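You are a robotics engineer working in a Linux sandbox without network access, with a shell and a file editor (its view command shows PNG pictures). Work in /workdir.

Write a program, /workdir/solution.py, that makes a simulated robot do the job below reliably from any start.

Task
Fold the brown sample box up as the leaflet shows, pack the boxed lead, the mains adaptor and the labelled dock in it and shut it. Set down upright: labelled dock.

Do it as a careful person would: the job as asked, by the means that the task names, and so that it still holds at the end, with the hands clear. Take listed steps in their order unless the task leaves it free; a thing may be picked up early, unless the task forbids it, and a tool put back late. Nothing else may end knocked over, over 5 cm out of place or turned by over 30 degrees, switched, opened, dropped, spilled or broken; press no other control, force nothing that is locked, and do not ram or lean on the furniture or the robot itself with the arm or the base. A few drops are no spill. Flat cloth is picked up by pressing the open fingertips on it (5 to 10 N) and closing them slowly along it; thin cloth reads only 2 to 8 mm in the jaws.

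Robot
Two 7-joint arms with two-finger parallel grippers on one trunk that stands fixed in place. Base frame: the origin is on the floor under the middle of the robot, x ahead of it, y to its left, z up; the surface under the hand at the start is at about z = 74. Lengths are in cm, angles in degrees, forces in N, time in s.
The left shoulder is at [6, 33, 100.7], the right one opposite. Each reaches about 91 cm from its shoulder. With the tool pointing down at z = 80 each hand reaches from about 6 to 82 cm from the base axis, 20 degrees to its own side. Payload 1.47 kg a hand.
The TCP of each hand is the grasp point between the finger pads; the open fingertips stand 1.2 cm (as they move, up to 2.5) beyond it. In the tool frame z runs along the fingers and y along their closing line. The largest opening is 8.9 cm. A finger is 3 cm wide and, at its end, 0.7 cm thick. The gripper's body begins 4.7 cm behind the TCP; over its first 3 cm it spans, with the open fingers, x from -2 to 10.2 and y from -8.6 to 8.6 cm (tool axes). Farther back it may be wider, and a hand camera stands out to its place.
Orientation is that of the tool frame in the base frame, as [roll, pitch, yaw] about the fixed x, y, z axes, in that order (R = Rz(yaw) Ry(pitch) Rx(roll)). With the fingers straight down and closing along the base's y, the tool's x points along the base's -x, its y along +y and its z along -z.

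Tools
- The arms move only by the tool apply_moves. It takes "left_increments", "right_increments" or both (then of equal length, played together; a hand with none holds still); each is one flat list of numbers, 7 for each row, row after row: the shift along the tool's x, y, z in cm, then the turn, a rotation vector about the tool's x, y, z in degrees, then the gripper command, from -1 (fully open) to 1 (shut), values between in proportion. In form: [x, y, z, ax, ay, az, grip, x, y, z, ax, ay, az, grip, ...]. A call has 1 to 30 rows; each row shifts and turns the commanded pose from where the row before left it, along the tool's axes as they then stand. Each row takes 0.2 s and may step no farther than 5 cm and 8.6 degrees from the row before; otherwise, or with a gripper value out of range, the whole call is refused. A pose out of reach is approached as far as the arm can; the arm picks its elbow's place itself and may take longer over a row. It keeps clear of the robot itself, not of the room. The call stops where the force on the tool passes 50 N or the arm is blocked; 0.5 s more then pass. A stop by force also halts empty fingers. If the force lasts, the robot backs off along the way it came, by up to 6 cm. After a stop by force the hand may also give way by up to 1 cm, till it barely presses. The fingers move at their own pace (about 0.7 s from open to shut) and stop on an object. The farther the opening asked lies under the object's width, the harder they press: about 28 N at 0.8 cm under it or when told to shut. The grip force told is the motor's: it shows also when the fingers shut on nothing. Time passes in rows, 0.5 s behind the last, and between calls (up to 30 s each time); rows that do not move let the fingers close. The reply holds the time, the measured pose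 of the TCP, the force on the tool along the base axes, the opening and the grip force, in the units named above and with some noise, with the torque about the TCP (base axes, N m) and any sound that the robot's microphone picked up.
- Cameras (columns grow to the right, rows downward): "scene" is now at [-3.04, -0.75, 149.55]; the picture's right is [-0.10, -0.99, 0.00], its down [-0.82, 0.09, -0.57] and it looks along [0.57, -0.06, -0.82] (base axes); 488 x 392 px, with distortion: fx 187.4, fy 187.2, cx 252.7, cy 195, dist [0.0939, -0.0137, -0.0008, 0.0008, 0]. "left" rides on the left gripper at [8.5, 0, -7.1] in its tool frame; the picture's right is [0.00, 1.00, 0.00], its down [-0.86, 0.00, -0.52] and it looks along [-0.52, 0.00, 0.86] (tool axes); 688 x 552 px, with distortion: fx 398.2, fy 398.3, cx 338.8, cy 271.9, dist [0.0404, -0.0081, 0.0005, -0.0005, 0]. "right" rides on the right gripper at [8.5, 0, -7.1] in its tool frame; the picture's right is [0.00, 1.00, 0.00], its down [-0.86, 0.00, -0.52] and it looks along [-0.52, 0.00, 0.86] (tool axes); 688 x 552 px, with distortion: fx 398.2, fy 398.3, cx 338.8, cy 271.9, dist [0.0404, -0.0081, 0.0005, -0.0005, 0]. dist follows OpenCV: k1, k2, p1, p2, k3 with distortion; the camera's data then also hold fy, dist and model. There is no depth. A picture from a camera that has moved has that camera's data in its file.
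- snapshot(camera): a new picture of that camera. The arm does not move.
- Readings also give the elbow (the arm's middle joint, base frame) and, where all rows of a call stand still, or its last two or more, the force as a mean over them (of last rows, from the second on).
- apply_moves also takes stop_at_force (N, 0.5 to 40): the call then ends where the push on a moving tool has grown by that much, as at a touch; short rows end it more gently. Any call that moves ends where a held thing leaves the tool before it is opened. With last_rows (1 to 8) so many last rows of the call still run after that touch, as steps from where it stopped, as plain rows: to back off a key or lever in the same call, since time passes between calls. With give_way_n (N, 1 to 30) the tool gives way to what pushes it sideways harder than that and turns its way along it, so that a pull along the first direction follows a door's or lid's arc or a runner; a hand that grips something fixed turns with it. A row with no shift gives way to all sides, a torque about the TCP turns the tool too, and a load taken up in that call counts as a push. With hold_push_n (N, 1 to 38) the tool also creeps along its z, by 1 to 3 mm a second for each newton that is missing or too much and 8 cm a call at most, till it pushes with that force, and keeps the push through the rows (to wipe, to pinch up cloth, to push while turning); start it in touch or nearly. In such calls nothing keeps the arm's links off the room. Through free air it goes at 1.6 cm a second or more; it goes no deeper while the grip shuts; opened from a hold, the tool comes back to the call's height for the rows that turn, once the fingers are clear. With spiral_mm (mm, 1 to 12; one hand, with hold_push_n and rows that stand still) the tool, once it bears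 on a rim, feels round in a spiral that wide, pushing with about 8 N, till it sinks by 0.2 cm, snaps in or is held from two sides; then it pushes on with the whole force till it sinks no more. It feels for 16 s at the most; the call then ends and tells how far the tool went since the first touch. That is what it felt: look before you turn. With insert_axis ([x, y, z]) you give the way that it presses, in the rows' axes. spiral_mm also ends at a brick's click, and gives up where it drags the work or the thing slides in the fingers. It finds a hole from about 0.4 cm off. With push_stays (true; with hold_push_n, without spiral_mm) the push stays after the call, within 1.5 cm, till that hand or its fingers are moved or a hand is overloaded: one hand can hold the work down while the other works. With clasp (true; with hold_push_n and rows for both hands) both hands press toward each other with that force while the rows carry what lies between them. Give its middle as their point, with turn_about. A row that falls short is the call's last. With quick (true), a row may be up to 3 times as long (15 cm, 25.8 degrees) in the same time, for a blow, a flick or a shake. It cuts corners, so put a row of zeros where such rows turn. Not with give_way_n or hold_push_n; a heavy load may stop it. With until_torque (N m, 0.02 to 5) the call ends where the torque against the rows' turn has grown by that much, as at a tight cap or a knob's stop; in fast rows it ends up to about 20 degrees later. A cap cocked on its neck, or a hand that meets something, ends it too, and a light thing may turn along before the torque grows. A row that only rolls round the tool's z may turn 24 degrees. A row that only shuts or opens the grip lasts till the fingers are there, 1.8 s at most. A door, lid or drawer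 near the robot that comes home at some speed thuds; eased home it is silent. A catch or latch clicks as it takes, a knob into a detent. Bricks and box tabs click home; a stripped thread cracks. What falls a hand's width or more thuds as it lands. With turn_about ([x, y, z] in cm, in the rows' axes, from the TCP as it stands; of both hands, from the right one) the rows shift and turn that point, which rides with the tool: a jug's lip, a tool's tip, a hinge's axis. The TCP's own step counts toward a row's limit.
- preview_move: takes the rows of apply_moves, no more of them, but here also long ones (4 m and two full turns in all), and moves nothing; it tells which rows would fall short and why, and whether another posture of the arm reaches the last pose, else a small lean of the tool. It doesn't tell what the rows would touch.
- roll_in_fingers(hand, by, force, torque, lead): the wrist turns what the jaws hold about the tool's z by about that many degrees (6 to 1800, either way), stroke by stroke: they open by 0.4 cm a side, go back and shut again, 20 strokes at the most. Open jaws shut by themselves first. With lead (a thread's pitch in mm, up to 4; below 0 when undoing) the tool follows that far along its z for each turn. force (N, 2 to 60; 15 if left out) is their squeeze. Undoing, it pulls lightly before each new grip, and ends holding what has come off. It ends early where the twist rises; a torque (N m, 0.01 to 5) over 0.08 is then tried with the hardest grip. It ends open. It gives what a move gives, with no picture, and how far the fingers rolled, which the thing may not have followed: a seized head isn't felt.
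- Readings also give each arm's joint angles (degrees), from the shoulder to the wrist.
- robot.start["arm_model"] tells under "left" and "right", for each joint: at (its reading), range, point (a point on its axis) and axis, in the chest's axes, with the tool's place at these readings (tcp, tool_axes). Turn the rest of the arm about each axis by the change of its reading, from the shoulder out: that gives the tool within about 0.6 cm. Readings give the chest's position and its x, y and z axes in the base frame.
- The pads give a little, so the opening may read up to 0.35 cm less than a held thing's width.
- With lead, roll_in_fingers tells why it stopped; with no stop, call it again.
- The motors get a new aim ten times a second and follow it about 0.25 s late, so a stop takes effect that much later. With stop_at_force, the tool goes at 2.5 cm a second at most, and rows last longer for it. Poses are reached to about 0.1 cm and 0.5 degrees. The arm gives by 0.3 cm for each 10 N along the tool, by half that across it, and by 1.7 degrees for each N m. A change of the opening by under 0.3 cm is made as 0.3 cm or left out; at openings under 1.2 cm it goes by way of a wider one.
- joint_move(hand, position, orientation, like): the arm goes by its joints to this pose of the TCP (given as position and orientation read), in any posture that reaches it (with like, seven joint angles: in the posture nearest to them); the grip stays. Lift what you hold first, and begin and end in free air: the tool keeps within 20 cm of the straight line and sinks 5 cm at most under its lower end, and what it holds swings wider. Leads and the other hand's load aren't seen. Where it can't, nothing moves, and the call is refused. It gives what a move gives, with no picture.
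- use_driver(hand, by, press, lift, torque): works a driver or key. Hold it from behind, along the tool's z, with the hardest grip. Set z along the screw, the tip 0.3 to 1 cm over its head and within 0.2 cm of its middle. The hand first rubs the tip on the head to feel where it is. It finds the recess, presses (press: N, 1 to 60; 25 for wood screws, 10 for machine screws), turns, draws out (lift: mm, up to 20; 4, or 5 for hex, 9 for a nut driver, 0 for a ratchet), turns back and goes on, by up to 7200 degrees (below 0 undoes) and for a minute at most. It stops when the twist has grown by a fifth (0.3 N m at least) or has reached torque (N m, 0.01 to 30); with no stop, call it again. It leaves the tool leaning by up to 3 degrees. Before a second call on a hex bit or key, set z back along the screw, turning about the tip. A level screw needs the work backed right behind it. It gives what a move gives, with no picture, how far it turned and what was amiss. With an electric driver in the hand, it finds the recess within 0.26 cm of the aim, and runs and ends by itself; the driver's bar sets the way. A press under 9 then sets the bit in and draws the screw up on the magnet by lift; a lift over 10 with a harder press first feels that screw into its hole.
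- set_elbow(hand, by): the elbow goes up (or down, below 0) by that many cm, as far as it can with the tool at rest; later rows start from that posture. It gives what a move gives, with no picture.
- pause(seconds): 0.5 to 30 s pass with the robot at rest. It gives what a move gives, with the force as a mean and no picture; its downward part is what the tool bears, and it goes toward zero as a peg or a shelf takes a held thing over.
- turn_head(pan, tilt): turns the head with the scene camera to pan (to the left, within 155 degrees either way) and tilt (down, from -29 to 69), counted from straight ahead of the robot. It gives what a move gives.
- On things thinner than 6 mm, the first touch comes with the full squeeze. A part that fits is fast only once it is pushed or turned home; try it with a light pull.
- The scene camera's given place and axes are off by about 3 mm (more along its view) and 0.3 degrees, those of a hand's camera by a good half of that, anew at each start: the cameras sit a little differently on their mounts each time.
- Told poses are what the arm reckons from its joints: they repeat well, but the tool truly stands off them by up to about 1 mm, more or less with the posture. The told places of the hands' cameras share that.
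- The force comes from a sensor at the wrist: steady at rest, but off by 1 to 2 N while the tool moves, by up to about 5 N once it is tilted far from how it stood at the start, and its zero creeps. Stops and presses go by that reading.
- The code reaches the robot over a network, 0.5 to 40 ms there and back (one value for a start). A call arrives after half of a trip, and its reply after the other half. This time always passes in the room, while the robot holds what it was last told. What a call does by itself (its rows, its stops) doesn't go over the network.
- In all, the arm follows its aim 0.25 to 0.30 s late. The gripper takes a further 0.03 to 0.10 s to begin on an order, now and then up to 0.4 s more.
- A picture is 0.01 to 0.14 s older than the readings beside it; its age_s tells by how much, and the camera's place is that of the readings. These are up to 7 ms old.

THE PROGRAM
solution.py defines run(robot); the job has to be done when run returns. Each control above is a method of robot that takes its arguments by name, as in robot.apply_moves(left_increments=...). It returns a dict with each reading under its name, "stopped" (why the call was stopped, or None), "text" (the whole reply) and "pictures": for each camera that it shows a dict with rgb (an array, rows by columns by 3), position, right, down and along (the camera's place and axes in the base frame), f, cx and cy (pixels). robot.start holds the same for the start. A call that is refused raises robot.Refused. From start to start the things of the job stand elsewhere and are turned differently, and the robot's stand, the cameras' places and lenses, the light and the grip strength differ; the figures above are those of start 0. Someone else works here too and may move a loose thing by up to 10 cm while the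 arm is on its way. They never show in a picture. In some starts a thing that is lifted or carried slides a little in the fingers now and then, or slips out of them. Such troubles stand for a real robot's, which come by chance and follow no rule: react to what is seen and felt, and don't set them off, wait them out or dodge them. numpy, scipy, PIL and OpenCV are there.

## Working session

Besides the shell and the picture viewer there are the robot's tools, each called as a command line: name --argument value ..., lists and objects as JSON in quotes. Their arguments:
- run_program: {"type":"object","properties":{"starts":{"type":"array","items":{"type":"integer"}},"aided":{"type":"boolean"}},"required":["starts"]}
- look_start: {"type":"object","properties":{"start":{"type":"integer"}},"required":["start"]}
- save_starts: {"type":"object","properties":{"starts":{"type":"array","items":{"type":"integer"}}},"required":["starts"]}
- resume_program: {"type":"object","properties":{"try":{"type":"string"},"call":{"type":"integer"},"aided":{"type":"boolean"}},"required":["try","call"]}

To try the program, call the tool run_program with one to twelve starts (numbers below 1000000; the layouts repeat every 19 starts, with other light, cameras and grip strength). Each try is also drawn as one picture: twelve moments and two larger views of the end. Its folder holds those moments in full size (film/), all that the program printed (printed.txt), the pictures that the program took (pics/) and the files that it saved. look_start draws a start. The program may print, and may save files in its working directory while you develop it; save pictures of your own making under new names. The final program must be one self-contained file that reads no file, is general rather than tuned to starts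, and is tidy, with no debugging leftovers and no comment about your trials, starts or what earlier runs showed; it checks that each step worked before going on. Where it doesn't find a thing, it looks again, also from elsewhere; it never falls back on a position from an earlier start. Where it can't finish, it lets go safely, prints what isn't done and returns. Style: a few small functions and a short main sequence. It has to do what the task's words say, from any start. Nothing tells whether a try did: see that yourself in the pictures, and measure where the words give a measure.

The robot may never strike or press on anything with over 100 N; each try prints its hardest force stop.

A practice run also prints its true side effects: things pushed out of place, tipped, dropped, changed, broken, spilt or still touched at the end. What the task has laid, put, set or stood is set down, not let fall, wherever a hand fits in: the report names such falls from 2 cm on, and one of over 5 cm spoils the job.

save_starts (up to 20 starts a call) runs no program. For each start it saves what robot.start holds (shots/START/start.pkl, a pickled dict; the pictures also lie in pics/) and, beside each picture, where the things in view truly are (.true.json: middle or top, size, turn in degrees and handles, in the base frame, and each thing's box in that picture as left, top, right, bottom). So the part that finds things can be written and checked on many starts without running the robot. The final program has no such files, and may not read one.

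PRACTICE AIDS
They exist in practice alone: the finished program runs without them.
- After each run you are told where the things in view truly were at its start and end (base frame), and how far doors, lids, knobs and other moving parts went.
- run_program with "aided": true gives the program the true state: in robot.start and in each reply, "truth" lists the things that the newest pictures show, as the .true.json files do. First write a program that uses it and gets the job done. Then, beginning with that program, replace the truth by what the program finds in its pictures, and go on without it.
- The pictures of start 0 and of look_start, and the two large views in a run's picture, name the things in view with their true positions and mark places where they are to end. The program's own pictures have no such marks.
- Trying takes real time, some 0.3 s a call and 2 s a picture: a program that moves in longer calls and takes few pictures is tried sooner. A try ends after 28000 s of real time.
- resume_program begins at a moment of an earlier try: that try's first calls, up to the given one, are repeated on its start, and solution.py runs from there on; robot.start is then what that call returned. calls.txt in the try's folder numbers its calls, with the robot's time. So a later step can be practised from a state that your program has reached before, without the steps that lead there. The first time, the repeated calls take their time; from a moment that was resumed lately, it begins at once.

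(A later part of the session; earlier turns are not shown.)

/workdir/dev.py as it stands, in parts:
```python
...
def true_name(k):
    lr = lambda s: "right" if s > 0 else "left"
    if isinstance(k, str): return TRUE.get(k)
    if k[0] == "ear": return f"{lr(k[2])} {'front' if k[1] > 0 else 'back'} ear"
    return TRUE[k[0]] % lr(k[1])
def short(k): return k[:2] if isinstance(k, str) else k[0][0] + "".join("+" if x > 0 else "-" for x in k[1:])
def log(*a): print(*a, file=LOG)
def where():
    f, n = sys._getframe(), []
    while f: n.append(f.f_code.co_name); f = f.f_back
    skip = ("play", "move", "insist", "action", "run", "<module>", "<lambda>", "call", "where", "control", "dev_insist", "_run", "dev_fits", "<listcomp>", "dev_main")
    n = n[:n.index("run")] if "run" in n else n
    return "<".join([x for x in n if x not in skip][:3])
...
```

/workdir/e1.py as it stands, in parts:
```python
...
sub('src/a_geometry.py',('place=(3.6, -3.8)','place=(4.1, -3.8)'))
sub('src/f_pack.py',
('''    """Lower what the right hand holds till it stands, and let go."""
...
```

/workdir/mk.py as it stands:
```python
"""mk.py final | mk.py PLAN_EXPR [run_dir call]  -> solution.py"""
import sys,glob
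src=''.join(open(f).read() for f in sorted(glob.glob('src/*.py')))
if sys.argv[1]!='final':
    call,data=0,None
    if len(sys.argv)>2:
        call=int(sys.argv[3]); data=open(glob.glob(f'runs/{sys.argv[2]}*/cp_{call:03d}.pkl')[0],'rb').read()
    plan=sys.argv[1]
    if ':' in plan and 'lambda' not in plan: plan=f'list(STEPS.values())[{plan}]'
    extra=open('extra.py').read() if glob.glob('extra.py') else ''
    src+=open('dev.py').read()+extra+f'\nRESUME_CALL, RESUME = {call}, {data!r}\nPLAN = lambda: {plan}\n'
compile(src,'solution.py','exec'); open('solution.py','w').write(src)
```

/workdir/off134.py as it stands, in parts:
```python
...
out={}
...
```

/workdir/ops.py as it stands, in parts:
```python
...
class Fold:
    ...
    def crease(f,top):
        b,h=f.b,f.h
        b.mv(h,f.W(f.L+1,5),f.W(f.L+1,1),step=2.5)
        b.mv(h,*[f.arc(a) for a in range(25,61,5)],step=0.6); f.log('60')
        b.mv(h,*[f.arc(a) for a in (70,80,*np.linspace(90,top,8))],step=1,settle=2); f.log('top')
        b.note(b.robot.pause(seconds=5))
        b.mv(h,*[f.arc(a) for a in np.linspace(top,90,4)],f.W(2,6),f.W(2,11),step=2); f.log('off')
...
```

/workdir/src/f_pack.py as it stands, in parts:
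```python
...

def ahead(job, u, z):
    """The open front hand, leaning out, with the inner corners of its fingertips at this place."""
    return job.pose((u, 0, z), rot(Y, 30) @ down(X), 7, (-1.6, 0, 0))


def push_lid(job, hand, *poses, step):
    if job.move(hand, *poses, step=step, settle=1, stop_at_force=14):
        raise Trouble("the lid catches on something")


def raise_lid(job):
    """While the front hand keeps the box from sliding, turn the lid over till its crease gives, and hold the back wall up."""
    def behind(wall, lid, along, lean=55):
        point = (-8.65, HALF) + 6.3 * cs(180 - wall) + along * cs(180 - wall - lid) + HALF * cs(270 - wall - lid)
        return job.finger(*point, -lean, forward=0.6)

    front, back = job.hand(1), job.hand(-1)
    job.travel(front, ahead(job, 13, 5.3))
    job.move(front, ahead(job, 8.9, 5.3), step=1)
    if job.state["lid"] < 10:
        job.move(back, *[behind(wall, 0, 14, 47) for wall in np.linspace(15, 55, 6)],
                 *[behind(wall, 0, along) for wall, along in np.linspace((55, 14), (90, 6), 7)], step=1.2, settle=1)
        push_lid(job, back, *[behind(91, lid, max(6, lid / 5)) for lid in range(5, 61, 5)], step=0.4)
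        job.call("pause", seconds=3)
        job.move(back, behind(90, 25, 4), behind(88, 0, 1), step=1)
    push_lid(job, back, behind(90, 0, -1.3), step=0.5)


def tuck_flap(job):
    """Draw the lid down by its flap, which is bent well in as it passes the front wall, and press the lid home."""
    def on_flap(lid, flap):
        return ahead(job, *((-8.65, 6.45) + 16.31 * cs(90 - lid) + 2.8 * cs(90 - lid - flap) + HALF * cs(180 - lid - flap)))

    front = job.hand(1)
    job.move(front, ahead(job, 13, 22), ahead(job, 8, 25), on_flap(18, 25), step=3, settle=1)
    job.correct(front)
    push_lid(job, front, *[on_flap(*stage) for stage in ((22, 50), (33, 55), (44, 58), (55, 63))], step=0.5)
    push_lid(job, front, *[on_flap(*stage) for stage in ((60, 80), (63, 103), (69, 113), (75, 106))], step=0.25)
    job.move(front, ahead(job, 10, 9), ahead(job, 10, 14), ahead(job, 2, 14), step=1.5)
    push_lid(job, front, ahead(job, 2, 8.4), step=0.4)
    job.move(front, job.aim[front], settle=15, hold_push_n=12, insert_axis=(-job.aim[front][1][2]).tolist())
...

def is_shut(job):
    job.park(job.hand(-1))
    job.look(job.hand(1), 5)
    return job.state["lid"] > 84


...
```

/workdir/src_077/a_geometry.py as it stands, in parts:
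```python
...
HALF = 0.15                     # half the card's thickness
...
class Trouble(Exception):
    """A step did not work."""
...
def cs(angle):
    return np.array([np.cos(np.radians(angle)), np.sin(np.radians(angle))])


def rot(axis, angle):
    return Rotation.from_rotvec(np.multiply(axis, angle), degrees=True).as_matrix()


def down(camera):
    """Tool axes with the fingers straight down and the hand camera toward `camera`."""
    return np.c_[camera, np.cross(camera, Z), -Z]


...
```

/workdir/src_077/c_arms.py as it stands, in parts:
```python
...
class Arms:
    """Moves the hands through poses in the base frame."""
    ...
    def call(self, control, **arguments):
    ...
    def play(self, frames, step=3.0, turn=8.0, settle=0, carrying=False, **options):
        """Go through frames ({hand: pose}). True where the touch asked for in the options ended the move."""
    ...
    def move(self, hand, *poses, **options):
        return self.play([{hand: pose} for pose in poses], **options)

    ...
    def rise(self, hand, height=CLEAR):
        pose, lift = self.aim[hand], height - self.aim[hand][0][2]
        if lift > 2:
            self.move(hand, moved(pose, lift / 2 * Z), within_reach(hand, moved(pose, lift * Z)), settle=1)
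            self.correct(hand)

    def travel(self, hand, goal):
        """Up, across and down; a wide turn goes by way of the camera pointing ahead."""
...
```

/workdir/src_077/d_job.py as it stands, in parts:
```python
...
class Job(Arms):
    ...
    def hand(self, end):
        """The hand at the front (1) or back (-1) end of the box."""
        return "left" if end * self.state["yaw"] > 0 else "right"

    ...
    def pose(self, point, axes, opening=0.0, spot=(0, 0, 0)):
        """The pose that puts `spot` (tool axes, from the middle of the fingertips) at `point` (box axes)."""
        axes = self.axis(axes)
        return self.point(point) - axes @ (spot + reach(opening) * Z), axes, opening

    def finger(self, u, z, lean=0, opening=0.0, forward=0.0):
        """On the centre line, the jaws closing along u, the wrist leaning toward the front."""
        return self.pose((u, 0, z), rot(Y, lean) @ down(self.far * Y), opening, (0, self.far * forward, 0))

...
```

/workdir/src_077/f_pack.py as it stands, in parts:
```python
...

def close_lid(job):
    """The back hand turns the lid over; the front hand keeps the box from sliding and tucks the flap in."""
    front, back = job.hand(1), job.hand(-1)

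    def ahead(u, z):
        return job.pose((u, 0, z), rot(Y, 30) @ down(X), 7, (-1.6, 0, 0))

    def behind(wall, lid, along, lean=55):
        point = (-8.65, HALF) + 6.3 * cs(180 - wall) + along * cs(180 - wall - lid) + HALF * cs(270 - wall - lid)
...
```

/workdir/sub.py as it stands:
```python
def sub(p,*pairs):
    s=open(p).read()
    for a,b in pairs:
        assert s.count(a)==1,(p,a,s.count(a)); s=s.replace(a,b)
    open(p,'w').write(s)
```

```bash
cd /workdir; cut -c1-220 runs/082_start134/log.txt | grep -v "snaps" | sed "s/'//g" | head -70
```

```text
== CP 462 STEP shut
== CP 462 shut
463 1016s apply  traced<travel<above l[ 43.2  25.7 100.4] F[0.3 0.2 0.5] w0.0/21 {fr=90 to=89 in=90 ba=27 li=-1 fl=56 s+=90 w+=91 e-+=84 s-=90 w-=91 e--=84}  
   FIT 218cm 0.2s (43.2,20.5,90.4) err(0.0,-0.2,0.4) tilt 0/0 fr=88/90 to=90/89 in=90/90 ba=25/27 fl=60/56 s+=90/90 w+=91/91 e++=90 e-+=90/84 s-=90/90 w-=91/91 e+-=90 e--=90/84
466 1019s apply  traced<travel<get_under_lid r[ 43.5 -16.5  84.2] F[0.5 0.2 1. ] w0.0/21   
467 1022s apply  traced<get_under_lid<shut r[ 43.5 -10.6  77.9] F[0.3 0.4 0.9] w0.0/20   
468 1025s apply  traced<travel<raise_lid l[43.1 35.8 80.1] F[0.9 0.3 0.5] w7.0/0   
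   truth  {ba: 26.7, li: -1.2, fl: 55.7, to: 89.4, w+: 90.9, w-: 90.9, e-+: 84.5, e--: 83.8} [43.2, 20.7, 74.1] -180.0 0
471 1027s apply  traced<raise_lid<shut l[43.1 31.7 80.1] F[0.7 0.4 0.4] w7.0/0   
   truth  {ba: 26.6, li: -1.3, fl: 55.7, to: 89.4, w+: 90.9, w-: 90.9, e-+: 84.5, e--: 83.8} [43.2, 20.7, 74.1] -180.0 0
474 1034s apply  traced<raise_lid<shut r[43.4  8.8 88.1] F[ 0.6 -1.   0.3] w0.0/20 {ba=84 li=5 e-+=89 e--=89}  
475 1035s apply  traced<raise_lid<shut r[43.3  9.5 87.4] F[ 0.6 -1.1  0.3] w0.0/21 {ba=87}  
   truth  {ba: 86.7, li: 5.2, fl: 55.7, to: 89.4, w+: 90.9, w-: 90.9, e-+: 89.4, e--: 89.4} [43.2, 20.7, 74.2] -179.0 0
478 1042s apply  traced<push_lid<raise_lid r[43.3 18.5 87.7] F[ 0.8 -1.5  2. ] w0.0/21 {ba=90 li=57}  
479 1044s apply  traced<push_lid<raise_lid r[43.2 20.2 87.3] F[ 1.3 -0.5  2.1] w0.0/20 {li=63}  
   truth  {ba: 90.4, li: 63.2, fl: 55.7, to: 89.3, w+: 90.9, w-: 90.9, e-+: 90.0, e--: 90.0} [43.2, 20.7, 74.1] -180.0 0
482 1047s pause  raise_lid<shut    
483 1051s apply  traced<raise_lid<shut r[43.3  9.2 82.4] F[ 0.6 -1.5  4.1] w0.0/22 {ba=81 li=43}  
   truth  {ba: 80.6, li: 43.4, fl: 55.7, to: 89.3, w+: 90.9, w-: 90.9, e-+: 89.0, e--: 88.9} [43.2, 20.7, 74.1] -180.0 0
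486 1052s apply  traced<push_lid<raise_lid r[43.3  9.4 80. ] F[ 0.7 -1.9  1. ] w0.0/20 {ba=87 li=36}  
   truth  {ba: 86.9, li: 36.1, fl: 55.7, to: 89.3, w+: 90.9, w-: 90.9, e-+: 89.4, e--: 89.4} [43.2, 20.7, 74.1] -179.0 0
489 1054s apply  traced<shut l[43.1 35.7 80.2] F[0.7 0.2 0.3] w7.0/0 {ba=71 li=35 box[  43.2   22.3   74.1 -179.     0. ] lead[47.  23.2 75.3 93.   0. ] adaptor[39.2 25.8 75.6 92.   0. ] dock[39.5 18.9 76.7  2.   0. ]}  
490 1057s apply  traced<tuck_flap<shut l[43.2 21.  99. ] F[1.  0.9 1.3] w7.0/0 {ba=64 li=34 fl=65 e-+=88 e--=88 box[  43.2   23.    74.2 -179.     1. ] lead[47.  23.8 75.4 92.   1. ] adaptor[39.2 26.5 75.6 92.   1. ] doc
   truth  {ba: 64.2, li: 33.6, fl: 64.8, to: 89.3, w+: 90.9, w-: 90.9, e-+: 88.0, e--: 87.8} [43.2, 23.0, 74.2] -179.0 1
493 1058s apply  traced<push_lid<tuck_flap l[43.2 22.9 97.4] F[1.3 0.6 1.3] w7.0/0 {li=39 fl=72}  
   truth  {ba: 64.9, li: 38.6, fl: 72.3, to: 89.3, w+: 90.9, w-: 90.9, e-+: 88.0, e--: 87.8} [43.2, 22.9, 74.2] -179.0 0
496 1061s apply  traced<push_lid<tuck_flap l[43.1 25.9 95.2] F[ 1.2 -0.1  0.4] w7.0/0 {li=36 fl=57}  
   truth  {ba: 64.7, li: 35.7, fl: 56.9, to: 89.3, w+: 90.9, w-: 90.9, e-+: 88.0, e--: 87.8} [43.3, 23.0, 74.1] -179.0 0
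499 1063s apply  traced<push_lid<tuck_flap l[43.1 28.3 92.6] F[0.9 0.1 0.4] w7.0/0   
   truth  {ba: 64.1, li: 35.5, fl: 56.8, to: 89.3, w+: 90.9, w-: 90.9, e-+: 88.0, e--: 87.8} [43.3, 23.1, 74.1] -179.0 0
502 1066s apply  traced<push_lid<tuck_flap l[43.2 30.1 89.4] F[0.9 0.2 0.3] w7.0/0   
   truth  {ba: 63.6, li: 35.3, fl: 56.8, to: 89.3, w+: 90.9, w-: 90.9, e-+: 87.9, e--: 87.7} [43.3, 23.1, 74.1] -179.0 0
505 1068s apply  traced<push_lid<tuck_flap l[43.1 30.2 87.3] F[0.9 0.1 0.5] w7.0/0 {ba=63}  
   truth  {ba: 63.2, li: 35.2, fl: 56.8, to: 89.3, w+: 90.9, w-: 90.9, e-+: 87.9, e--: 87.7} [43.3, 23.2, 74.1] -179.0 0
508 1070s apply  traced<push_lid<tuck_flap l[43.1 29.5 86. ] F[0.9 0.3 0.4] w7.0/0   
   truth  {ba: 62.9, li: 35.2, fl: 56.8, to: 89.3, w+: 90.9, w-: 90.9, e-+: 87.9, e--: 87.7} [43.3, 23.2, 74.1] -179.0 0
511 1072s apply  traced<push_lid<tuck_flap l[43.2 29.5 84.4] F[0.8 0.3 0.5] w7.0/0   
   truth  {ba: 62.5, li: 35.1, fl: 56.8, to: 89.3, w+: 90.9, w-: 90.9, e-+: 87.8, e--: 87.6} [43.3, 23.2, 74.1] -179.0 0
514 1075s apply  traced<push_lid<tuck_flap l[43.1 30.  82.7] F[0.8 0.1 0.5] w7.0/0   
   truth  {ba: 62.4, li: 35.1, fl: 56.8, to: 89.3, w+: 90.9, w-: 90.9, e-+: 87.8, e--: 87.6} [43.3, 23.2, 74.1] -179.0 0
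517 1078s apply  traced<tuck_flap<shut l[43.1 24.9 88.8] F[0.7 0.3 0.5] w7.0/0 {ba=62}  
   truth  {ba: 61.5, li: 35.0, fl: 56.8, to: 89.3, w+: 90.9, w-: 90.9, e-+: 87.8, e--: 87.6} [43.3, 23.3, 74.1] -179.0 0
520 1081s apply  traced<push_lid<tuck_flap l[43.2 24.8 83.1] F[0.7 0.2 0.6] w7.0/0   
   truth  {ba: 60.9, li: 34.9, fl: 56.8, to: 89.3, w+: 90.9, w-: 90.9, e-+: 87.7, e--: 87.5} [43.3, 23.4, 74.1] -179.0 0
523 1085s apply  traced<tuck_flap<shut l[43.2 24.9 79.9] F[-0.4  0.2  7. ] w7.2/4   
   truth  {ba: 60.8, li: 34.8, fl: 56.8, to: 89.3, w+: 90.9, w-: 90.9, e-+: 87.7, e--: 87.5} [43.3, 23.4, 74.1] -179.0 0
526 1087s apply  traced<rise<tuck_flap l[43.  24.9 91.5] F[0.8 0.3 0.3] w7.0/0 {ba=60 li=35 box[  43.3   23.5   74.1 -179.     0. ] lead[47.1 24.3 75.3 93.   0. ] adaptor[39.2 27.  75.6 93.   0. ]}  
   truth  {ba: 59.9, li: 34.6, fl: 56.8, to: 89.3, w+: 90.9, w-: 90.9, e-+: 87.7, e--: 87.4} [43.3, 23.5, 74.1] -179.0 0
529 1089s apply  traced<rise<park r[43.3  9.5 92. ] F[ 0.9 -0.4  1. ] w0.0/21 {ba=58 li=34 dock[39.6 20.2 76.7  3.   0. ]}  
530 1090s apply  traced<rise<park r[43.3  9.5 98. ] F[ 0.3 -0.3  1.5] w0.0/21 {ba=53}  
531 1093s joint  swing<park<is_shut r[ 54.  -30.9 102. ] F[-0.6  1.   0.5] w0.0/21 q[  6   0  -4 108   0  72   2] e[ 11.4 -32.8 130. ] {ba=46 e-+=86 e--=86}  
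532 1094s apply  traced<travel<above l[ 43.2  25.5 100.4] F[0.1 0.2 0.6] w0.0/23   
   BADFIT 82cm 0.2s (43.2,21.9,91.3) err(-0.1,-1.8,0.3) tilt 0/0 fr=88/90 to=90/89 in=90/90 ba=56/46 li=30/34 fl=60/56 s+=91/90 w+=92/91 e++=90 e-+=90/86 s-=88/89 w-=92/91 e+-=90 e--=90/86
535 1098s joint  swing<park<survey l[ 40.   58.1 102. ] F[0.4 0.2 0.2] w0.0/22 q[-33 -11  -3 120  -1  71 -36] e[  5.7  33.1 130.5]   
536 1099s turn_  survey<shut    
   FIT 83cm 0.1s (43.3,23.7,92.7) err(0.0,-0.0,1.7) tilt 0/0 fr=90/90 to=90/89 in=90/90 ba=50/46 li=24/34 fl=60/56 s+=90/90 w+=91/91 e++=90 e-+=90/86 s-=89/89 w-=91/91 e+-=90 e--=90/86
538 1103s apply  traced<shut l[ 40.  58. 102.] F[0.4 0.1 0.2] w8.9/0 r[ 54. -31. 102.] F[-0.6  0.9  0.7] w8.9/0   
##  Not yet: the box is not where it was
##  ^^^^^^^^
  File "solution.py", line 628, in insist
    print("Not yet:", trouble)
    ~~~~~^^^^^^^^^^^^^^^^^^^^^
  File "solution.py", line 1315, in print
    if len(FAILS) >= MAXFAIL: raise RuntimeError("too many")
                              ^^^^^^^^^^^^^^^^^^^^^^^^^^^^^^
RuntimeError: too many

Traceback (most recent call last):
  File "solution.py", line 1323, in run
```

```bash
cd /workdir
cp src_077/f_pack.py src/f_pack.py
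python3 - <<'EOF'
s=open('src/f_pack.py').read()
a=s.index('def close_lid(job):'); b=s.index('def is_shut(job):')
new='''def ahead(job, u, z):
    """The open front hand, leaning out, with the inner corners of its fingertips at this place."""
    return job.pose((u, 0, z), rot(Y, 30) @ down(X), 7, (-1.6, 0, 0))


def on_flap(job, lid, flap, along):
    return ahead(job, *((-8.65, 6.45) + 16.31 * cs(90 - lid) + along * cs(90 - lid - flap) + HALF * cs(180 - lid - flap)))


def behind(job, wall, lid, along, lean=55):
    """The back hand's fingertip on the outside of the lid, this far from its crease."""
    point = (-8.65, HALF) + 6.3 * cs(180 - wall) + along * cs(180 - wall - lid) + HALF * cs(270 - wall - lid)
    return job.finger(*point, -lean, forward=0.6 if wall + lid < 180 - lean else -0.6)


def close_lid(job):
    """The back hand turns the lid over; the front hand keeps the box from sliding and tucks the flap in."""
    front, back = job.hand(1), job.hand(-1)
    limp = job.state["lid"] > 10            # a lid that has been bent before does not take the back wall along
    places = (1, 4, 4, 12.4) if limp else (6, 10, 10, 12.4)

    def on_lid(lid):
        """While no hand holds the box back, the finger keeps its place on the lid, or it would drag the box along."""
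        return behind(job, 91, lid, np.interp(lid, (30, 58, 83, 92), places), np.interp(lid, (76, 92), (55, 41)))

    def push(poses, step):
        if job.move(back, *poses, step=step, settle=1, stop_at_force=14):
            raise Trouble("the lid catches on something")

    job.travel(front, ahead(job, 13, 5.3))
    job.move(front, ahead(job, 8.9, 5.3), step=1)
    if limp:
        push([behind(job, 90, 0, -1)], 0.5)
    else:
        job.move(back, *[behind(job, wall, 0, 14, 47) for wall in np.linspace(15, 55, 6)],
                 *[behind(job, wall, 0, along) for wall, along in np.linspace((55, 14), (90, 6), 7)], step=1.2, settle=1)
    push(map(on_lid, range(3, 59, 5)), 0.4)
    job.move(front, ahead(job, 12.5, 5.5), ahead(job, 12.5, 15.5), on_flap(job, 60, 35, 4.3), step=2, settle=1)
    tuck = ((60, 58, 4.3), (61, 70, 4.1), (62, 82, 3.9), (63, 94, 3.7), (64, 106, 3.5), (66, 115, 3.4), (71, 114, 3.2), (75, 107, 2.7))
    frames = [{front: on_flap(job, *stage), back: on_lid(stage[0] - 1)} for stage in tuck]
    job.play([*frames, {**frames[-1], back: on_lid(81)}], step=0.25, settle=2)
    job.move(front, ahead(job, 12, 9), ahead(job, 12, 5.3), ahead(job, 9, 5.3), step=1.5)
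    push(map(on_lid, (86, 90, 92)), 0.3)
    job.move(back, job.aim[back], settle=15, hold_push_n=12, insert_axis=(-job.aim[back][1][2]).tolist())
    job.rise(back)


'''
open('src/f_pack.py','w').write(s[:a]+new+s[b:])
EOF
cat > extra.py <<'EOF'

_play = Arms.play
def show(job, tag=""):
    job.call("snapshot", camera="scene"); job.call("snapshot", camera=job.hand(1))
    T = job.robot.T
    b, l, f = (T[true_name(k)].get("now") for k in ("back", "lid", "flap"))
    tip = (-8.65, HALF) + 6.3 * cs(180 - b) + 16.31 * cs(180 - b - l) + 5.44 * cs(180 - b - l - f)
    log("   truth", tag, {short(k): T[true_name(k)].get("now") for k in ("back", "lid", "flap", "top", ("wing", 1), ("wing", -1), ("ear", -1, 1), ("ear", -1, -1))}, T["brown sample box"]["centre"], T["brown sample box"]["yaw"], T["brown sample box"]["tilt"], "tip", np.round(tip, 2).tolist())
def traced(job, frames, **k):
    w = where()
    if w.startswith("traced<close_lid") and len(frames[0]) == 2:
        for f in frames:
            r = _play(job, [f], **{**k, "settle": 0}); show(job)
        return False
    r = _play(job, frames, **k)
    if "close_lid" in w: show(job)
    return r
Arms.play = traced
MAXFAIL = 1
EOF
python3 mk.py '[shut]' 078_start134 462
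```

```text
(no output)
```

resume_program --try "078_start134" --call 462 --aided true

```text
start 134: the program ran to its end; ended at 1098 s after 77 calls; force stops 0; side effects: none; picture: runs/083_start134/film.png
truly, at the start (base frame, cm): brown sample box middle [39.6, 22.0, 74.1], turned -161.0 degrees; boxed lead middle [55.9, -24.7, 75.4], turned -52.0 degrees; brown sample box inside top [39.6, 21.9, 74.3], turned -161.0 degrees; mains adaptor middle [49.2, -29.5, 75.7], turned -57.0 degrees; labelled dock middle [42.4, -34.5, 76.8], turned -50.0 degrees; brown sample box back wall middle [43.4, 10.8, 74.1], turned to -0.0 degrees (shut 90.0, open 0.0); brown sample box lid flap middle [50.7, -10.1, 74.1], turned to -0.0 degrees (shut 90.0, open 0.0); brown sample box left back ear middle [56.8, 16.1, 74.1], turned to 0.0 degrees (shut 90.0, open 0.0); brown sample box left side middle [53.1, 26.7, 74.1], turned to 0.0 degrees (shut 90.0, open 0.0); yellow tray middle [49.2, -29.5, 74.6], turned -54.0 degrees; brown sample box lid middle [47.1, 0.2, 74.1], turned to 0.0 degrees (shut 90.0, open 0.0); brown sample box right back ear middle [29.7, 6.7, 74.1], turned to 0.0 degrees (shut 90.0, open 0.0); brown sample box right lid wing middle [34.8, -4.5, 74.1], turned to 0.0 degrees (shut 90.0, open 0.0); brown sample box right side middle [26.0, 17.3, 74.1], turned to 0.0 degrees (shut 90.0, open 0.0); brown sample box front wall middle [35.7, 33.2, 74.1], turned to -0.0 degrees (shut 90.0, open 0.0); brown sample box left lid wing middle [59.7, 4.1, 74.1], turned to 0.0 degrees (shut 90.0, open 0.0)
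truly, at the end (base frame, cm): yellow tray middle [49.3, -29.6, 74.6], turned -54.0 degrees; brown sample box wall top middle [43.5, 28.8, 80.4], turned to 94.4 degrees (shut 90.0, open 0.0); polishing cloth middle [79.4, -42.8, 76.2], its own corners [[79.2, -40.5, 74.3], [69.8, -43.6, 74.1], [81.6, -39.5, 79.1], [90.9, -44.0, 74.1]], 19% lying open; brown sample box front wall middle [43.5, 29.1, 77.3], turned to 89.6 degrees (shut 90.0, open 0.0); brown sample box inner wall middle [43.5, 28.4, 77.3], turned to 86.0 degrees (shut 90.0, open 0.0); brown sample box lid flap middle [43.5, 28.0, 77.1], turned to 84.5 degrees (shut 90.0, open 0.0); grey t-shirt middle [77.8, 56.6, 78.4], its own corners (two of the hem, then the upper outer ends) [[78.5, 47.3, 74.3], [75.9, 57.7, 74.2], [90.2, 48.6, 75.2], [71.8, 49.8, 74.1]], the middle of its top edge [80.9, 67.6, 74.4], 12% lying open; brown sample box lid middle [43.6, 19.7, 80.1], turned to 94.2 degrees (shut 90.0, open 0.0)
truly, parts that move: brown sample box back wall turns from 90 (shut) to 0 (open) degrees: -0 at the start, -0 to 90.4 on the way, 88.1 at the end; brown sample box lid flap turns from 90 (shut) to 0 (open) degrees: -0 at the start, -0 to 104.2 on the way, 84.5 at the end; brown sample box left back ear turns from 90 (shut) to 0 (open) degrees: 0 at the start, 0 to 90 on the way, 89.5 at the end; brown sample box left side turns from 90 (shut) to 0 (open) degrees: 0 at the start, 0 to 89.8 on the way, 89.8 at the end; brown sample box lid turns from 90 (shut) to 0 (open) degrees: 0 at the start, -1.2 to 94.2 on the way, 94.2 at the end; brown sample box right back ear turns from 90 (shut) to 0 (open) degrees: 0 at the start, 0 to 90 on the way, 89.5 at the end; brown sample box right lid wing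 turns from 90 (shut) to 0 (open) degrees: 0 at the start, 0 to 90.9 on the way, 90.4 at the end; brown sample box right side turns from 90 (shut) to 0 (open) degrees: 0 at the start, 0 to 89.8 on the way, 89.8 at the end
DONE
t=1098 calls=539 (43.5,20.3,90.7) err(-0.1,-0.1,0.7) tilt 0/0 fr=85/90 to=90/94 in=90/86 ba=88/88 li=91/94 fl=87/84 s+=91/90 w+=91/90 e++=90 e-+=90/90 s-=89/90 w-=91/90 e+-=90 e--=90/90
```

```bash
cd /workdir; cat > cl.sh <<'EOF'
grep -v "snaps" runs/$1*/log.txt | grep -E "close_lid|truth |FIT|##" | sed "s/'//g; s/traced<//; s/apply //; s/<shut//; s/w+.*}/}/; s/ {[a-z+-]*=.*//" | cut -c1-170
EOF
chmod +x cl.sh; ./cl.sh 083
```

```text
   FIT 218cm 0.2s (43.2,20.5,90.4) err(0.0,-0.2,0.4) tilt 0/0 fr=88/90 to=90/89 in=90/90 ba=25/27 fl=60/56 s+=90/90 w+=91/91 e++=90 e-+=90/84 s-=90/90 w-=91/91 e+-=90 e--
468 1024s  travel<close_lid l[43.  35.9 80.2] F[0.8 0.5 0.5] w7.0/0   
   truth  {ba: 26.7, li: -1.2, fl: 55.7, to: 89.4, } [43.2, 20.7, 74.1] -180.0 0 tip [-29.83, 15.38]
471 1026s  close_lid l[43.1 31.8 80.1] F[1.  0.7 0.2] w7.0/0   
   truth  {ba: 26.7, li: -1.2, fl: 55.7, to: 89.4, } [43.2, 20.7, 74.1] -180.0 0 tip [-29.83, 15.38]
474 1032s  close_lid r[43.4  8.7 88. ] F[ 0.7 -1.3  1.1] w0.0/20
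475 1033s  close_lid r[43.4  9.3 87.5] F[ 0.4 -1.   1.4] w0.0/20
   truth  {ba: 85.8, li: 5.2, fl: 55.7, to: 89.4, } [43.2, 20.7, 74.1] -180.0 0 tip [-4.28, 25.73]
478 1040s  push<close_lid r[43.4 18.1 88. ] F[ 1.1 -1.6  1.7] w0.0/20
479 1041s  push<close_lid r[43.4 18.8 87.8] F[ 1.4 -1.1  1.8] w0.0/21
   truth  {ba: 90.4, li: 57.2, fl: 55.7, to: 89.3, } [43.2, 20.7, 74.1] -179.0 0 tip [10.16, 13.04]
482 1044s  close_lid l[43.1 32.6 89.2] F[0.9 0.3 0.5] w7.0/0   
   truth  {ba: 90.4, li: 57.2, fl: 55.7, to: 89.3, } [43.2, 20.7, 74.1] -179.0 0 tip [10.16, 13.04]
485 1046s  close_lid l[43.1 32.2 87.5] F[0.8 0.4 1.3] w7.0/0 r[43.4 18.9 87.7] F[0.5 0.  1. ] w0.0/20
   truth  {ba: 90.4, li: 58.3, fl: 63.7, to: 89.3, } [43.2, 20.7, 74.1] -179.0 0 tip [9.92, 12.01]
488 1047s  close_lid l[43.1 31.6 86.6] F[1.4 1.3 1.3] w7.0/0 r[43.4 19.  87.5] F[ 0.7 -0.1  1. ] w0.0/21
   truth  {ba: 89.7, li: 60.1, fl: 73.8, to: 89.3, } [43.2, 20.7, 74.1] -179.0 0 tip [9.35, 10.9]
491 1048s  close_lid l[43.1 31.  85.8] F[1.4 2.  0.8] w7.0/0 r[43.4 19.  87.3] F[ 0.8 -0.9  1.7] w0.0/21
   truth  {ba: 87.1, li: 64.4, fl: 80.6, to: 89.3, } [43.2, 20.7, 74.1] -180.0 0 tip [8.71, 9.93]
494 1050s  close_lid l[43.1 30.3 85.3] F[1.9 2.4 1. ] w7.0/0 r[43.4 19.1 87.3] F[ 0.4 -1.2  1.5] w0.0/21
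   truth  {ba: 85.6, li: 66.9, fl: 87.6, to: 89.3, } [43.2, 20.6, 74.1] -179.0 0 tip [8.05, 9.25]
497 1051s  close_lid l[43.2 29.8 84.9] F[1.2 3.6 0. ] w7.0/0 r[43.4 19.2 87.1] F[ 0.1 -2.5  2.9] w0.0/20
   truth  {ba: 85.5, li: 67.8, fl: 96.8, to: 89.3, } [43.2, 20.6, 74.1] -179.0 0 tip [7.28, 8.64]
500 1052s  close_lid l[43.2 29.3 84.5] F[ 0.9  3.7 -0.7] w7.0/0 r[43.4 19.3 86.9] F[ 0.  -2.6  4.1] w0.0/21
   truth  {ba: 85.7, li: 69.2, fl: 104.2, to: 89.3, } [43.2, 20.6, 74.1] -179.0 0 tip [6.68, 8.01]
503 1054s  close_lid l[43.1 29.6 83.4] F[ 1.1  3.4 -0.7] w7.0/0 r[43.4 19.7 86.1] F[ 0.1 -2.2  3.9] w0.0/20
   truth  {ba: 86.3, li: 73.4, fl: 103.5, to: 89.3, } [43.3, 20.6, 74.1] -179.0 0 tip [6.88, 6.69]
506 1055s  close_lid l[43.1 30.1 82.7] F[ 1.1  2.3 -0.3] w7.0/0 r[43.4 19.9 85.4] F[ 0.4 -0.9  3.3] w0.0/21
   truth  {ba: 86.8, li: 77.2, fl: 94.9, to: 89.3, } [43.3, 20.5, 74.1] -179.0 0 tip [7.72, 5.6]
509 1057s  close_lid l[43.1 30.1 82.8] F[0.9 1.  0.1] w7.0/0 r[43.4 20.3 84.2] F[ 0.2 -1.6  3.4] w0.0/20
   truth  {ba: 87.4, li: 83.6, fl: 93.6, to: 89.3, } [43.3, 20.4, 74.1] -179.0 0 tip [7.69, 3.58]
512 1059s  close_lid l[43.1 31.9 80. ] F[1.3 0.2 0.2] w7.0/0   
   truth  {ba: 87.4, li: 83.8, fl: 93.5, to: 89.3, } [43.3, 20.4, 74.1] -179.0 0 tip [7.68, 3.52]
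515 1063s  push<close_lid r[43.3 23.2 82.4] F[ 0.  -0.1  1.8] w0.0/20
   truth  {ba: 88.2, li: 93.5, fl: 86.4, to: 89.3, } [43.3, 20.4, 74.1] -179.0 0 tip [7.64, 0.53]
518 1066s  close_lid r[43.4 23.4 82.3] F[-2.9 -1.4 10.7] w0.0/20
   truth  {ba: 90.0, li: 92.3, fl: 87.8, to: 89.3, } [43.3, 20.4, 74.1] -179.0 0 tip [7.64, 0.36]
521 1068s  rise<close_lid r[43.4 23.2 91. ] F[0.3 0.  0.9] w0.0/21
   truth  {ba: 88.1, li: 94.2, fl: 85.7, to: 89.3, } [43.3, 20.4, 74.1] -179.0 0 tip [7.63, 0.36]
   FIT 166cm 0.2s (43.2,20.2,90.8) err(-0.1,-0.2,-0.2) tilt 0/0 fr=86/90 to=90/89 in=90/90 ba=88/88 li=91/94 fl=87/86 s+=90/90 w+=91/90 e++=90 e-+=90/90 s-=89/90 w-=91/90
   FIT 153cm 0.2s (43.5,20.3,90.7) err(-0.1,-0.1,0.7) tilt 0/0 fr=85/90 to=90/94 in=90/86 ba=88/88 li=91/94 fl=87/84 s+=91/90 w+=91/90 e++=90 e-+=90/90 s-=89/90 w-=91/90 
##  DONE
##  t=1098 calls=539 (43.5,20.3,90.7) err(-0.1,-0.1,0.7) tilt 0/0 fr=85/90 to=90/94 in=90/86 ba=88/88 li=91/94 fl=87/84 s+=91/90 w+=91/90 e++=90 e-+=90/90 s-=89/90 w-=91/
```

```bash
cd /workdir; sed -i 's/(71, 114, 3.2), (75, 107, 2.7))/(71, 115, 3.2), (75, 111, 2.6))/' src/f_pack.py
cat >> off134.py <<'EOF'
for n,k in ((489,'531_left'),(515,'557_left'),(534,'577_left')):
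    pickle.dump(dict(state=out[k],edge=edge,tray=tray,tray_end=te,postures=post,shapes=[]),open(f'runs/078_start134/cp_{n}.pkl','wb'))
EOF
python3 off134.py >/dev/null; python3 mk.py '[shut]' 078_start134 515
```

```text
(no output)
```

resume_program --try "078_start134" --call 515 --aided true

```text
start 134: the program ran to its end; ended at 1175 s after 29 calls; force stops 0; side effects: none; picture: runs/084_start134/film.png
truly, at the start (base frame, cm): brown sample box middle [39.6, 22.0, 74.1], turned -161.0 degrees; boxed lead middle [55.9, -24.7, 75.4], turned -52.0 degrees; brown sample box inside top [39.6, 21.9, 74.3], turned -161.0 degrees; mains adaptor middle [49.2, -29.5, 75.7], turned -57.0 degrees; labelled dock middle [42.4, -34.5, 76.8], turned -50.0 degrees; brown sample box back wall middle [43.4, 10.8, 74.1], turned to -0.0 degrees (shut 90.0, open 0.0); brown sample box lid flap middle [50.7, -10.1, 74.1], turned to -0.0 degrees (shut 90.0, open 0.0); brown sample box left back ear middle [56.8, 16.1, 74.1], turned to 0.0 degrees (shut 90.0, open 0.0); brown sample box left side middle [53.1, 26.7, 74.1], turned to 0.0 degrees (shut 90.0, open 0.0); yellow tray middle [49.2, -29.5, 74.6], turned -54.0 degrees; brown sample box lid middle [47.1, 0.2, 74.1], turned to 0.0 degrees (shut 90.0, open 0.0); brown sample box right back ear middle [29.7, 6.7, 74.1], turned to 0.0 degrees (shut 90.0, open 0.0); brown sample box right lid wing middle [34.8, -4.5, 74.1], turned to 0.0 degrees (shut 90.0, open 0.0); brown sample box right side middle [26.0, 17.3, 74.1], turned to 0.0 degrees (shut 90.0, open 0.0); brown sample box front wall middle [35.7, 33.2, 74.1], turned to -0.0 degrees (shut 90.0, open 0.0); brown sample box left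 lid wing middle [59.7, 4.1, 74.1], turned to 0.0 degrees (shut 90.0, open 0.0)
truly, at the end (base frame, cm): brown sample box middle [44.2, 21.8, 74.1], turned -178.0 degrees; boxed lead middle [48.0, 23.4, 75.3], turned 94.0 degrees; mains adaptor middle [40.1, 25.8, 75.6], turned 94.0 degrees; labelled dock middle [40.5, 18.4, 76.7], turned 3.0 degrees; yellow tray middle [49.3, -29.6, 74.6], turned -54.0 degrees; brown sample box wall top middle [43.9, 30.1, 80.4], turned to 93.6 degrees (shut 90.0, open 0.0); brown sample box front wall middle [43.9, 30.5, 77.3], turned to 89.6 degrees (shut 90.0, open 0.0); brown sample box inner wall middle [43.9, 29.7, 77.3], turned to 85.7 degrees (shut 90.0, open 0.0); polishing cloth middle [79.4, -42.8, 76.2], its own corners [[79.2, -40.5, 74.3], [69.8, -43.6, 74.1], [81.6, -39.5, 79.1], [90.9, -44.0, 74.1]], 19% lying open; brown sample box lid flap middle [44.5, 15.3, 95.9], turned to 55.7 degrees (shut 90.0, open 0.0); grey t-shirt middle [77.8, 56.6, 78.4], its own corners (two of the hem, then the upper outer ends) [[78.5, 47.3, 74.3], [75.9, 57.7, 74.2], [90.2, 48.6, 75.2], [71.8, 49.8, 74.1]], the middle of its top edge [80.9, 67.6, 74.4], 12% lying open; brown sample box right side middle [33.1, 21.3, 77.3], turned to 89.7 degrees (shut 90.0, open 0.0)
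truly, parts that move: brown sample box back wall turns from 90 (shut) to 0 (open) degrees: -0 at the start, -0 to 90.4 on the way, 51.1 at the end; brown sample box lid flap turns from 90 (shut) to 0 (open) degrees: -0 at the start, -0 to 96.1 on the way, 55.7 at the end; brown sample box left back ear turns from 90 (shut) to 0 (open) degrees: 0 at the start, 0 to 90.1 on the way, 87 at the end; brown sample box left side turns from 90 (shut) to 0 (open) degrees: 0 at the start, 0 to 89.7 on the way, 89.7 at the end; brown sample box lid turns from 90 (shut) to 0 (open) degrees: 0 at the start, 0 to 85.1 on the way, 51.7 at the end; brown sample box right back ear turns from 90 (shut) to 0 (open) degrees: 0 at the start, 0 to 90.2 on the way, 87 at the end; brown sample box right lid wing turns from 90 (shut) to 0 (open) degrees: 0 at the start, 0 to 90.9 on the way, 89.8 at the end; brown sample box right side turns from 90 (shut) to 0 (open) degrees: 0 at the start, 0 to 89.7 on the way, 89.7 at the end
Not yet: the lid catches on something
^^^^^^^^
  File "solution.py", line 628, in insist
    print("Not yet:", trouble)
    ~~~~~^^^^^^^^^^^^^^^^^^^^^
  File "solution.py", line 1317, in print
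    if len(FAILS) >= MAXFAIL: raise RuntimeError("too many")
                              ^^^^^^^^^^^^^^^^^^^^^^^^^^^^^^
RuntimeError: too many

t=1175 calls=544 (44.2,21.3,93.5) err(-0.0,-0.5,1.5) tilt 0/0 fr=87/90 to=90/94 in=90/86 ba=56/51 li=29/52 fl=60/56 s+=89/90 w+=92/90 e++=90 e-+=90/87 s-=90/90 w-=90/90 e+-=90 e--=91/87
```

```bash
cd /workdir; ./cl.sh 084; grep -n "STOP" runs/084*/log.txt | cut -c1-300; ls runs/084*/pics | grep png | tr '\n' ' '
```

```text
   FIT 190cm 0.2s (44.2,20.0,91.4) err(0.2,0.0,-0.6) tilt 0/0 fr=90/90 to=90/94 in=90/86 ba=37/30 li=27/36 fl=60/52 s+=89/90 w+=92/90 e++=90 e-+=90/85 s-=91/90 w-=90/90 e
521 1144s  travel<close_lid l[43.8 35.3 80.2] F[0.6 0.1 0.3] w7.0/0   
   truth  {ba: 30.2, li: 36.3, fl: 51.6, to: 93.7, } [44.0, 20.0, 74.1] -178.0 0 tip [-18.04, 23.08]
524 1146s  close_lid l[43.9 31.1 80.3] F[0.6 0.2 0.1] w7.0/0   
   truth  {ba: 30.2, li: 36.3, fl: 51.6, to: 93.7, } [44.0, 20.0, 74.1] -178.0 0 tip [-18.04, 23.08]
527 1152s  push<close_lid r[44.5  3.6 79.7] F[ 0.6 -0.2  1.1] w0.0/22
528 1155s  push<close_lid r[44.4  8.9 80.3] F[ 0.6 -2.   0. ] w0.0/23
   truth  {ba: 87.3, li: 47.4, fl: 51.6, to: 93.7, } [44.0, 20.2, 74.2] -178.0 0 tip [7.93, 17.44]
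531 1160s  push<close_lid r[44.6 10.4 84. ] F[ 0.5 -2.5  0.8] w0.0/23
   truth  {ba: 90.3, li: 45.2, fl: 55.8, to: 93.7, } [44.3, 20.2, 75.8] -178.0 11 tip [8.35, 16.82]
   FIT 90cm 0.1s (44.2,21.3,93.5) err(-0.0,-0.5,1.5) tilt 0/0 fr=87/90 to=90/94 in=90/86 ba=56/51 li=29/52 fl=60/56 s+=89/90 w+=92/90 e++=90 e-+=90/87 s-=90/90 w-=90/90 e
##  Not yet: the lid catches on something
##  ^^^^^^^^
##  t=1175 calls=544 (44.2,21.3,93.5) err(-0.0,-0.5,1.5) tilt 0/0 fr=87/90 to=90/94 in=90/86 ba=56/51 li=29/52 fl=60/56 s+=89/90 w+=92/90 e++=90 e-+=90/87 s-=90/90 w-=90/
23:531 1160s apply  traced<push<close_lid r[44.6 10.4 84. ] F[ 0.5 -2.5  0.8] w0.0/23 {ba=90 li=45 fl=56 box[  44.3   20.2   75.8 -178.    11. ]} STOP stopped in row 21 (right hand): the force on the tool changed by as much as was asked; the commanded pose now lies on the row's line, as far along as
579_left.png 580_scene.png 584_scene.png 585_left.png 587_scene.png 588_left.png 591_scene.png 592_left.png 594_scene.png 595_left.png 604_scene.png 606_scene.png 
```

```bash
cd /workdir; python3 - <<'EOF'
from sub import sub
sub('src/f_pack.py',('''    places = (1, 4, 4, 12.4) if limp else (6, 10, 10, 12.4)
''','''    places = (4, 4, 4, 12.4) if limp else (6, 10, 10, 12.4)
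'''),('''        push([behind(job, 90, 0, -1)], 0.5)
''','''        job.move(back, *[behind(job, wall, 45, 1) for wall in np.linspace(35, 90, 8)], step=1.2, settle=1)
'''),('''range(3, 59, 5)), 0.4)''','''range(58 if limp else 3, 59, 5)), 0.4)'''))
EOF
python3 mk.py '[shut]' 078_start134 515
```

```text
(no output)
```

resume_program --try "078_start134" --call 515 --aided true

```text
start 134: the program ran to its end; ended at 1211 s after 76 calls; force stops 0; side effects: none; picture: runs/085_start134/film.png
truly, at the start (base frame, cm): brown sample box middle [39.6, 22.0, 74.1], turned -161.0 degrees; boxed lead middle [55.9, -24.7, 75.4], turned -52.0 degrees; brown sample box inside top [39.6, 21.9, 74.3], turned -161.0 degrees; mains adaptor middle [49.2, -29.5, 75.7], turned -57.0 degrees; labelled dock middle [42.4, -34.5, 76.8], turned -50.0 degrees; brown sample box back wall middle [43.4, 10.8, 74.1], turned to -0.0 degrees (shut 90.0, open 0.0); brown sample box lid flap middle [50.7, -10.1, 74.1], turned to -0.0 degrees (shut 90.0, open 0.0); brown sample box left back ear middle [56.8, 16.1, 74.1], turned to 0.0 degrees (shut 90.0, open 0.0); brown sample box left side middle [53.1, 26.7, 74.1], turned to 0.0 degrees (shut 90.0, open 0.0); yellow tray middle [49.2, -29.5, 74.6], turned -54.0 degrees; brown sample box lid middle [47.1, 0.2, 74.1], turned to 0.0 degrees (shut 90.0, open 0.0); brown sample box right back ear middle [29.7, 6.7, 74.1], turned to 0.0 degrees (shut 90.0, open 0.0); brown sample box right lid wing middle [34.8, -4.5, 74.1], turned to 0.0 degrees (shut 90.0, open 0.0); brown sample box right side middle [26.0, 17.3, 74.1], turned to 0.0 degrees (shut 90.0, open 0.0); brown sample box front wall middle [35.7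, 33.2, 74.1], turned to -0.0 degrees (shut 90.0, open 0.0); brown sample box left lid wing middle [59.7, 4.1, 74.1], turned to 0.0 degrees (shut 90.0, open 0.0)
truly, at the end (base frame, cm): yellow tray middle [49.3, -29.6, 74.6], turned -54.0 degrees; brown sample box wall top middle [43.9, 28.1, 80.4], turned to 94.3 degrees (shut 90.0, open 0.0); polishing cloth middle [79.4, -42.8, 76.2], its own corners [[79.2, -40.5, 74.3], [69.8, -43.6, 74.1], [81.6, -39.5, 79.1], [90.9, -44.0, 74.1]], 19% lying open; brown sample box front wall middle [43.9, 28.4, 77.3], turned to 89.6 degrees (shut 90.0, open 0.0); brown sample box inner wall middle [43.9, 27.8, 77.3], turned to 85.7 degrees (shut 90.0, open 0.0); brown sample box lid flap middle [43.9, 27.3, 77.1], turned to 84.9 degrees (shut 90.0, open 0.0); grey t-shirt middle [77.8, 56.6, 78.4], its own corners (two of the hem, then the upper outer ends) [[78.5, 47.3, 74.3], [75.9, 57.7, 74.2], [90.2, 48.6, 75.2], [71.8, 49.8, 74.1]], the middle of its top edge [80.9, 67.6, 74.4], 12% lying open; brown sample box lid middle [44.1, 19.1, 80.1], turned to 94.2 degrees (shut 90.0, open 0.0)
truly, parts that move: brown sample box back wall turns from 90 (shut) to 0 (open) degrees: -0 at the start, -0 to 89.6 on the way, 88.1 at the end; brown sample box lid flap turns from 90 (shut) to 0 (open) degrees: -0 at the start, -0 to 98.7 on the way, 84.9 at the end; brown sample box left back ear turns from 90 (shut) to 0 (open) degrees: 0 at the start, 0 to 89.5 on the way, 89.4 at the end; brown sample box left side turns from 90 (shut) to 0 (open) degrees: 0 at the start, 0 to 89.8 on the way, 89.8 at the end; brown sample box lid turns from 90 (shut) to 0 (open) degrees: 0 at the start, 0 to 94.2 on the way, 94.2 at the end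; brown sample box right back ear turns from 90 (shut) to 0 (open) degrees: 0 at the start, 0 to 89.5 on the way, 89.4 at the end; brown sample box right lid wing turns from 90 (shut) to 0 (open) degrees: 0 at the start, 0 to 89.8 on the way, 89.6 at the end; brown sample box right side turns from 90 (shut) to 0 (open) degrees: 0 at the start, 0 to 89.8 on the way, 89.8 at the end
DONE
t=1211 calls=591 (44.1,20.0,91.6) err(0.0,0.2,0.6) tilt 0/0 fr=93/90 to=90/94 in=90/86 ba=85/88 li=90/94 fl=87/85 s+=90/90 w+=92/90 e++=90 e-+=90/89 s-=90/90 w-=91/90 e+-=90 e--=91/89
```

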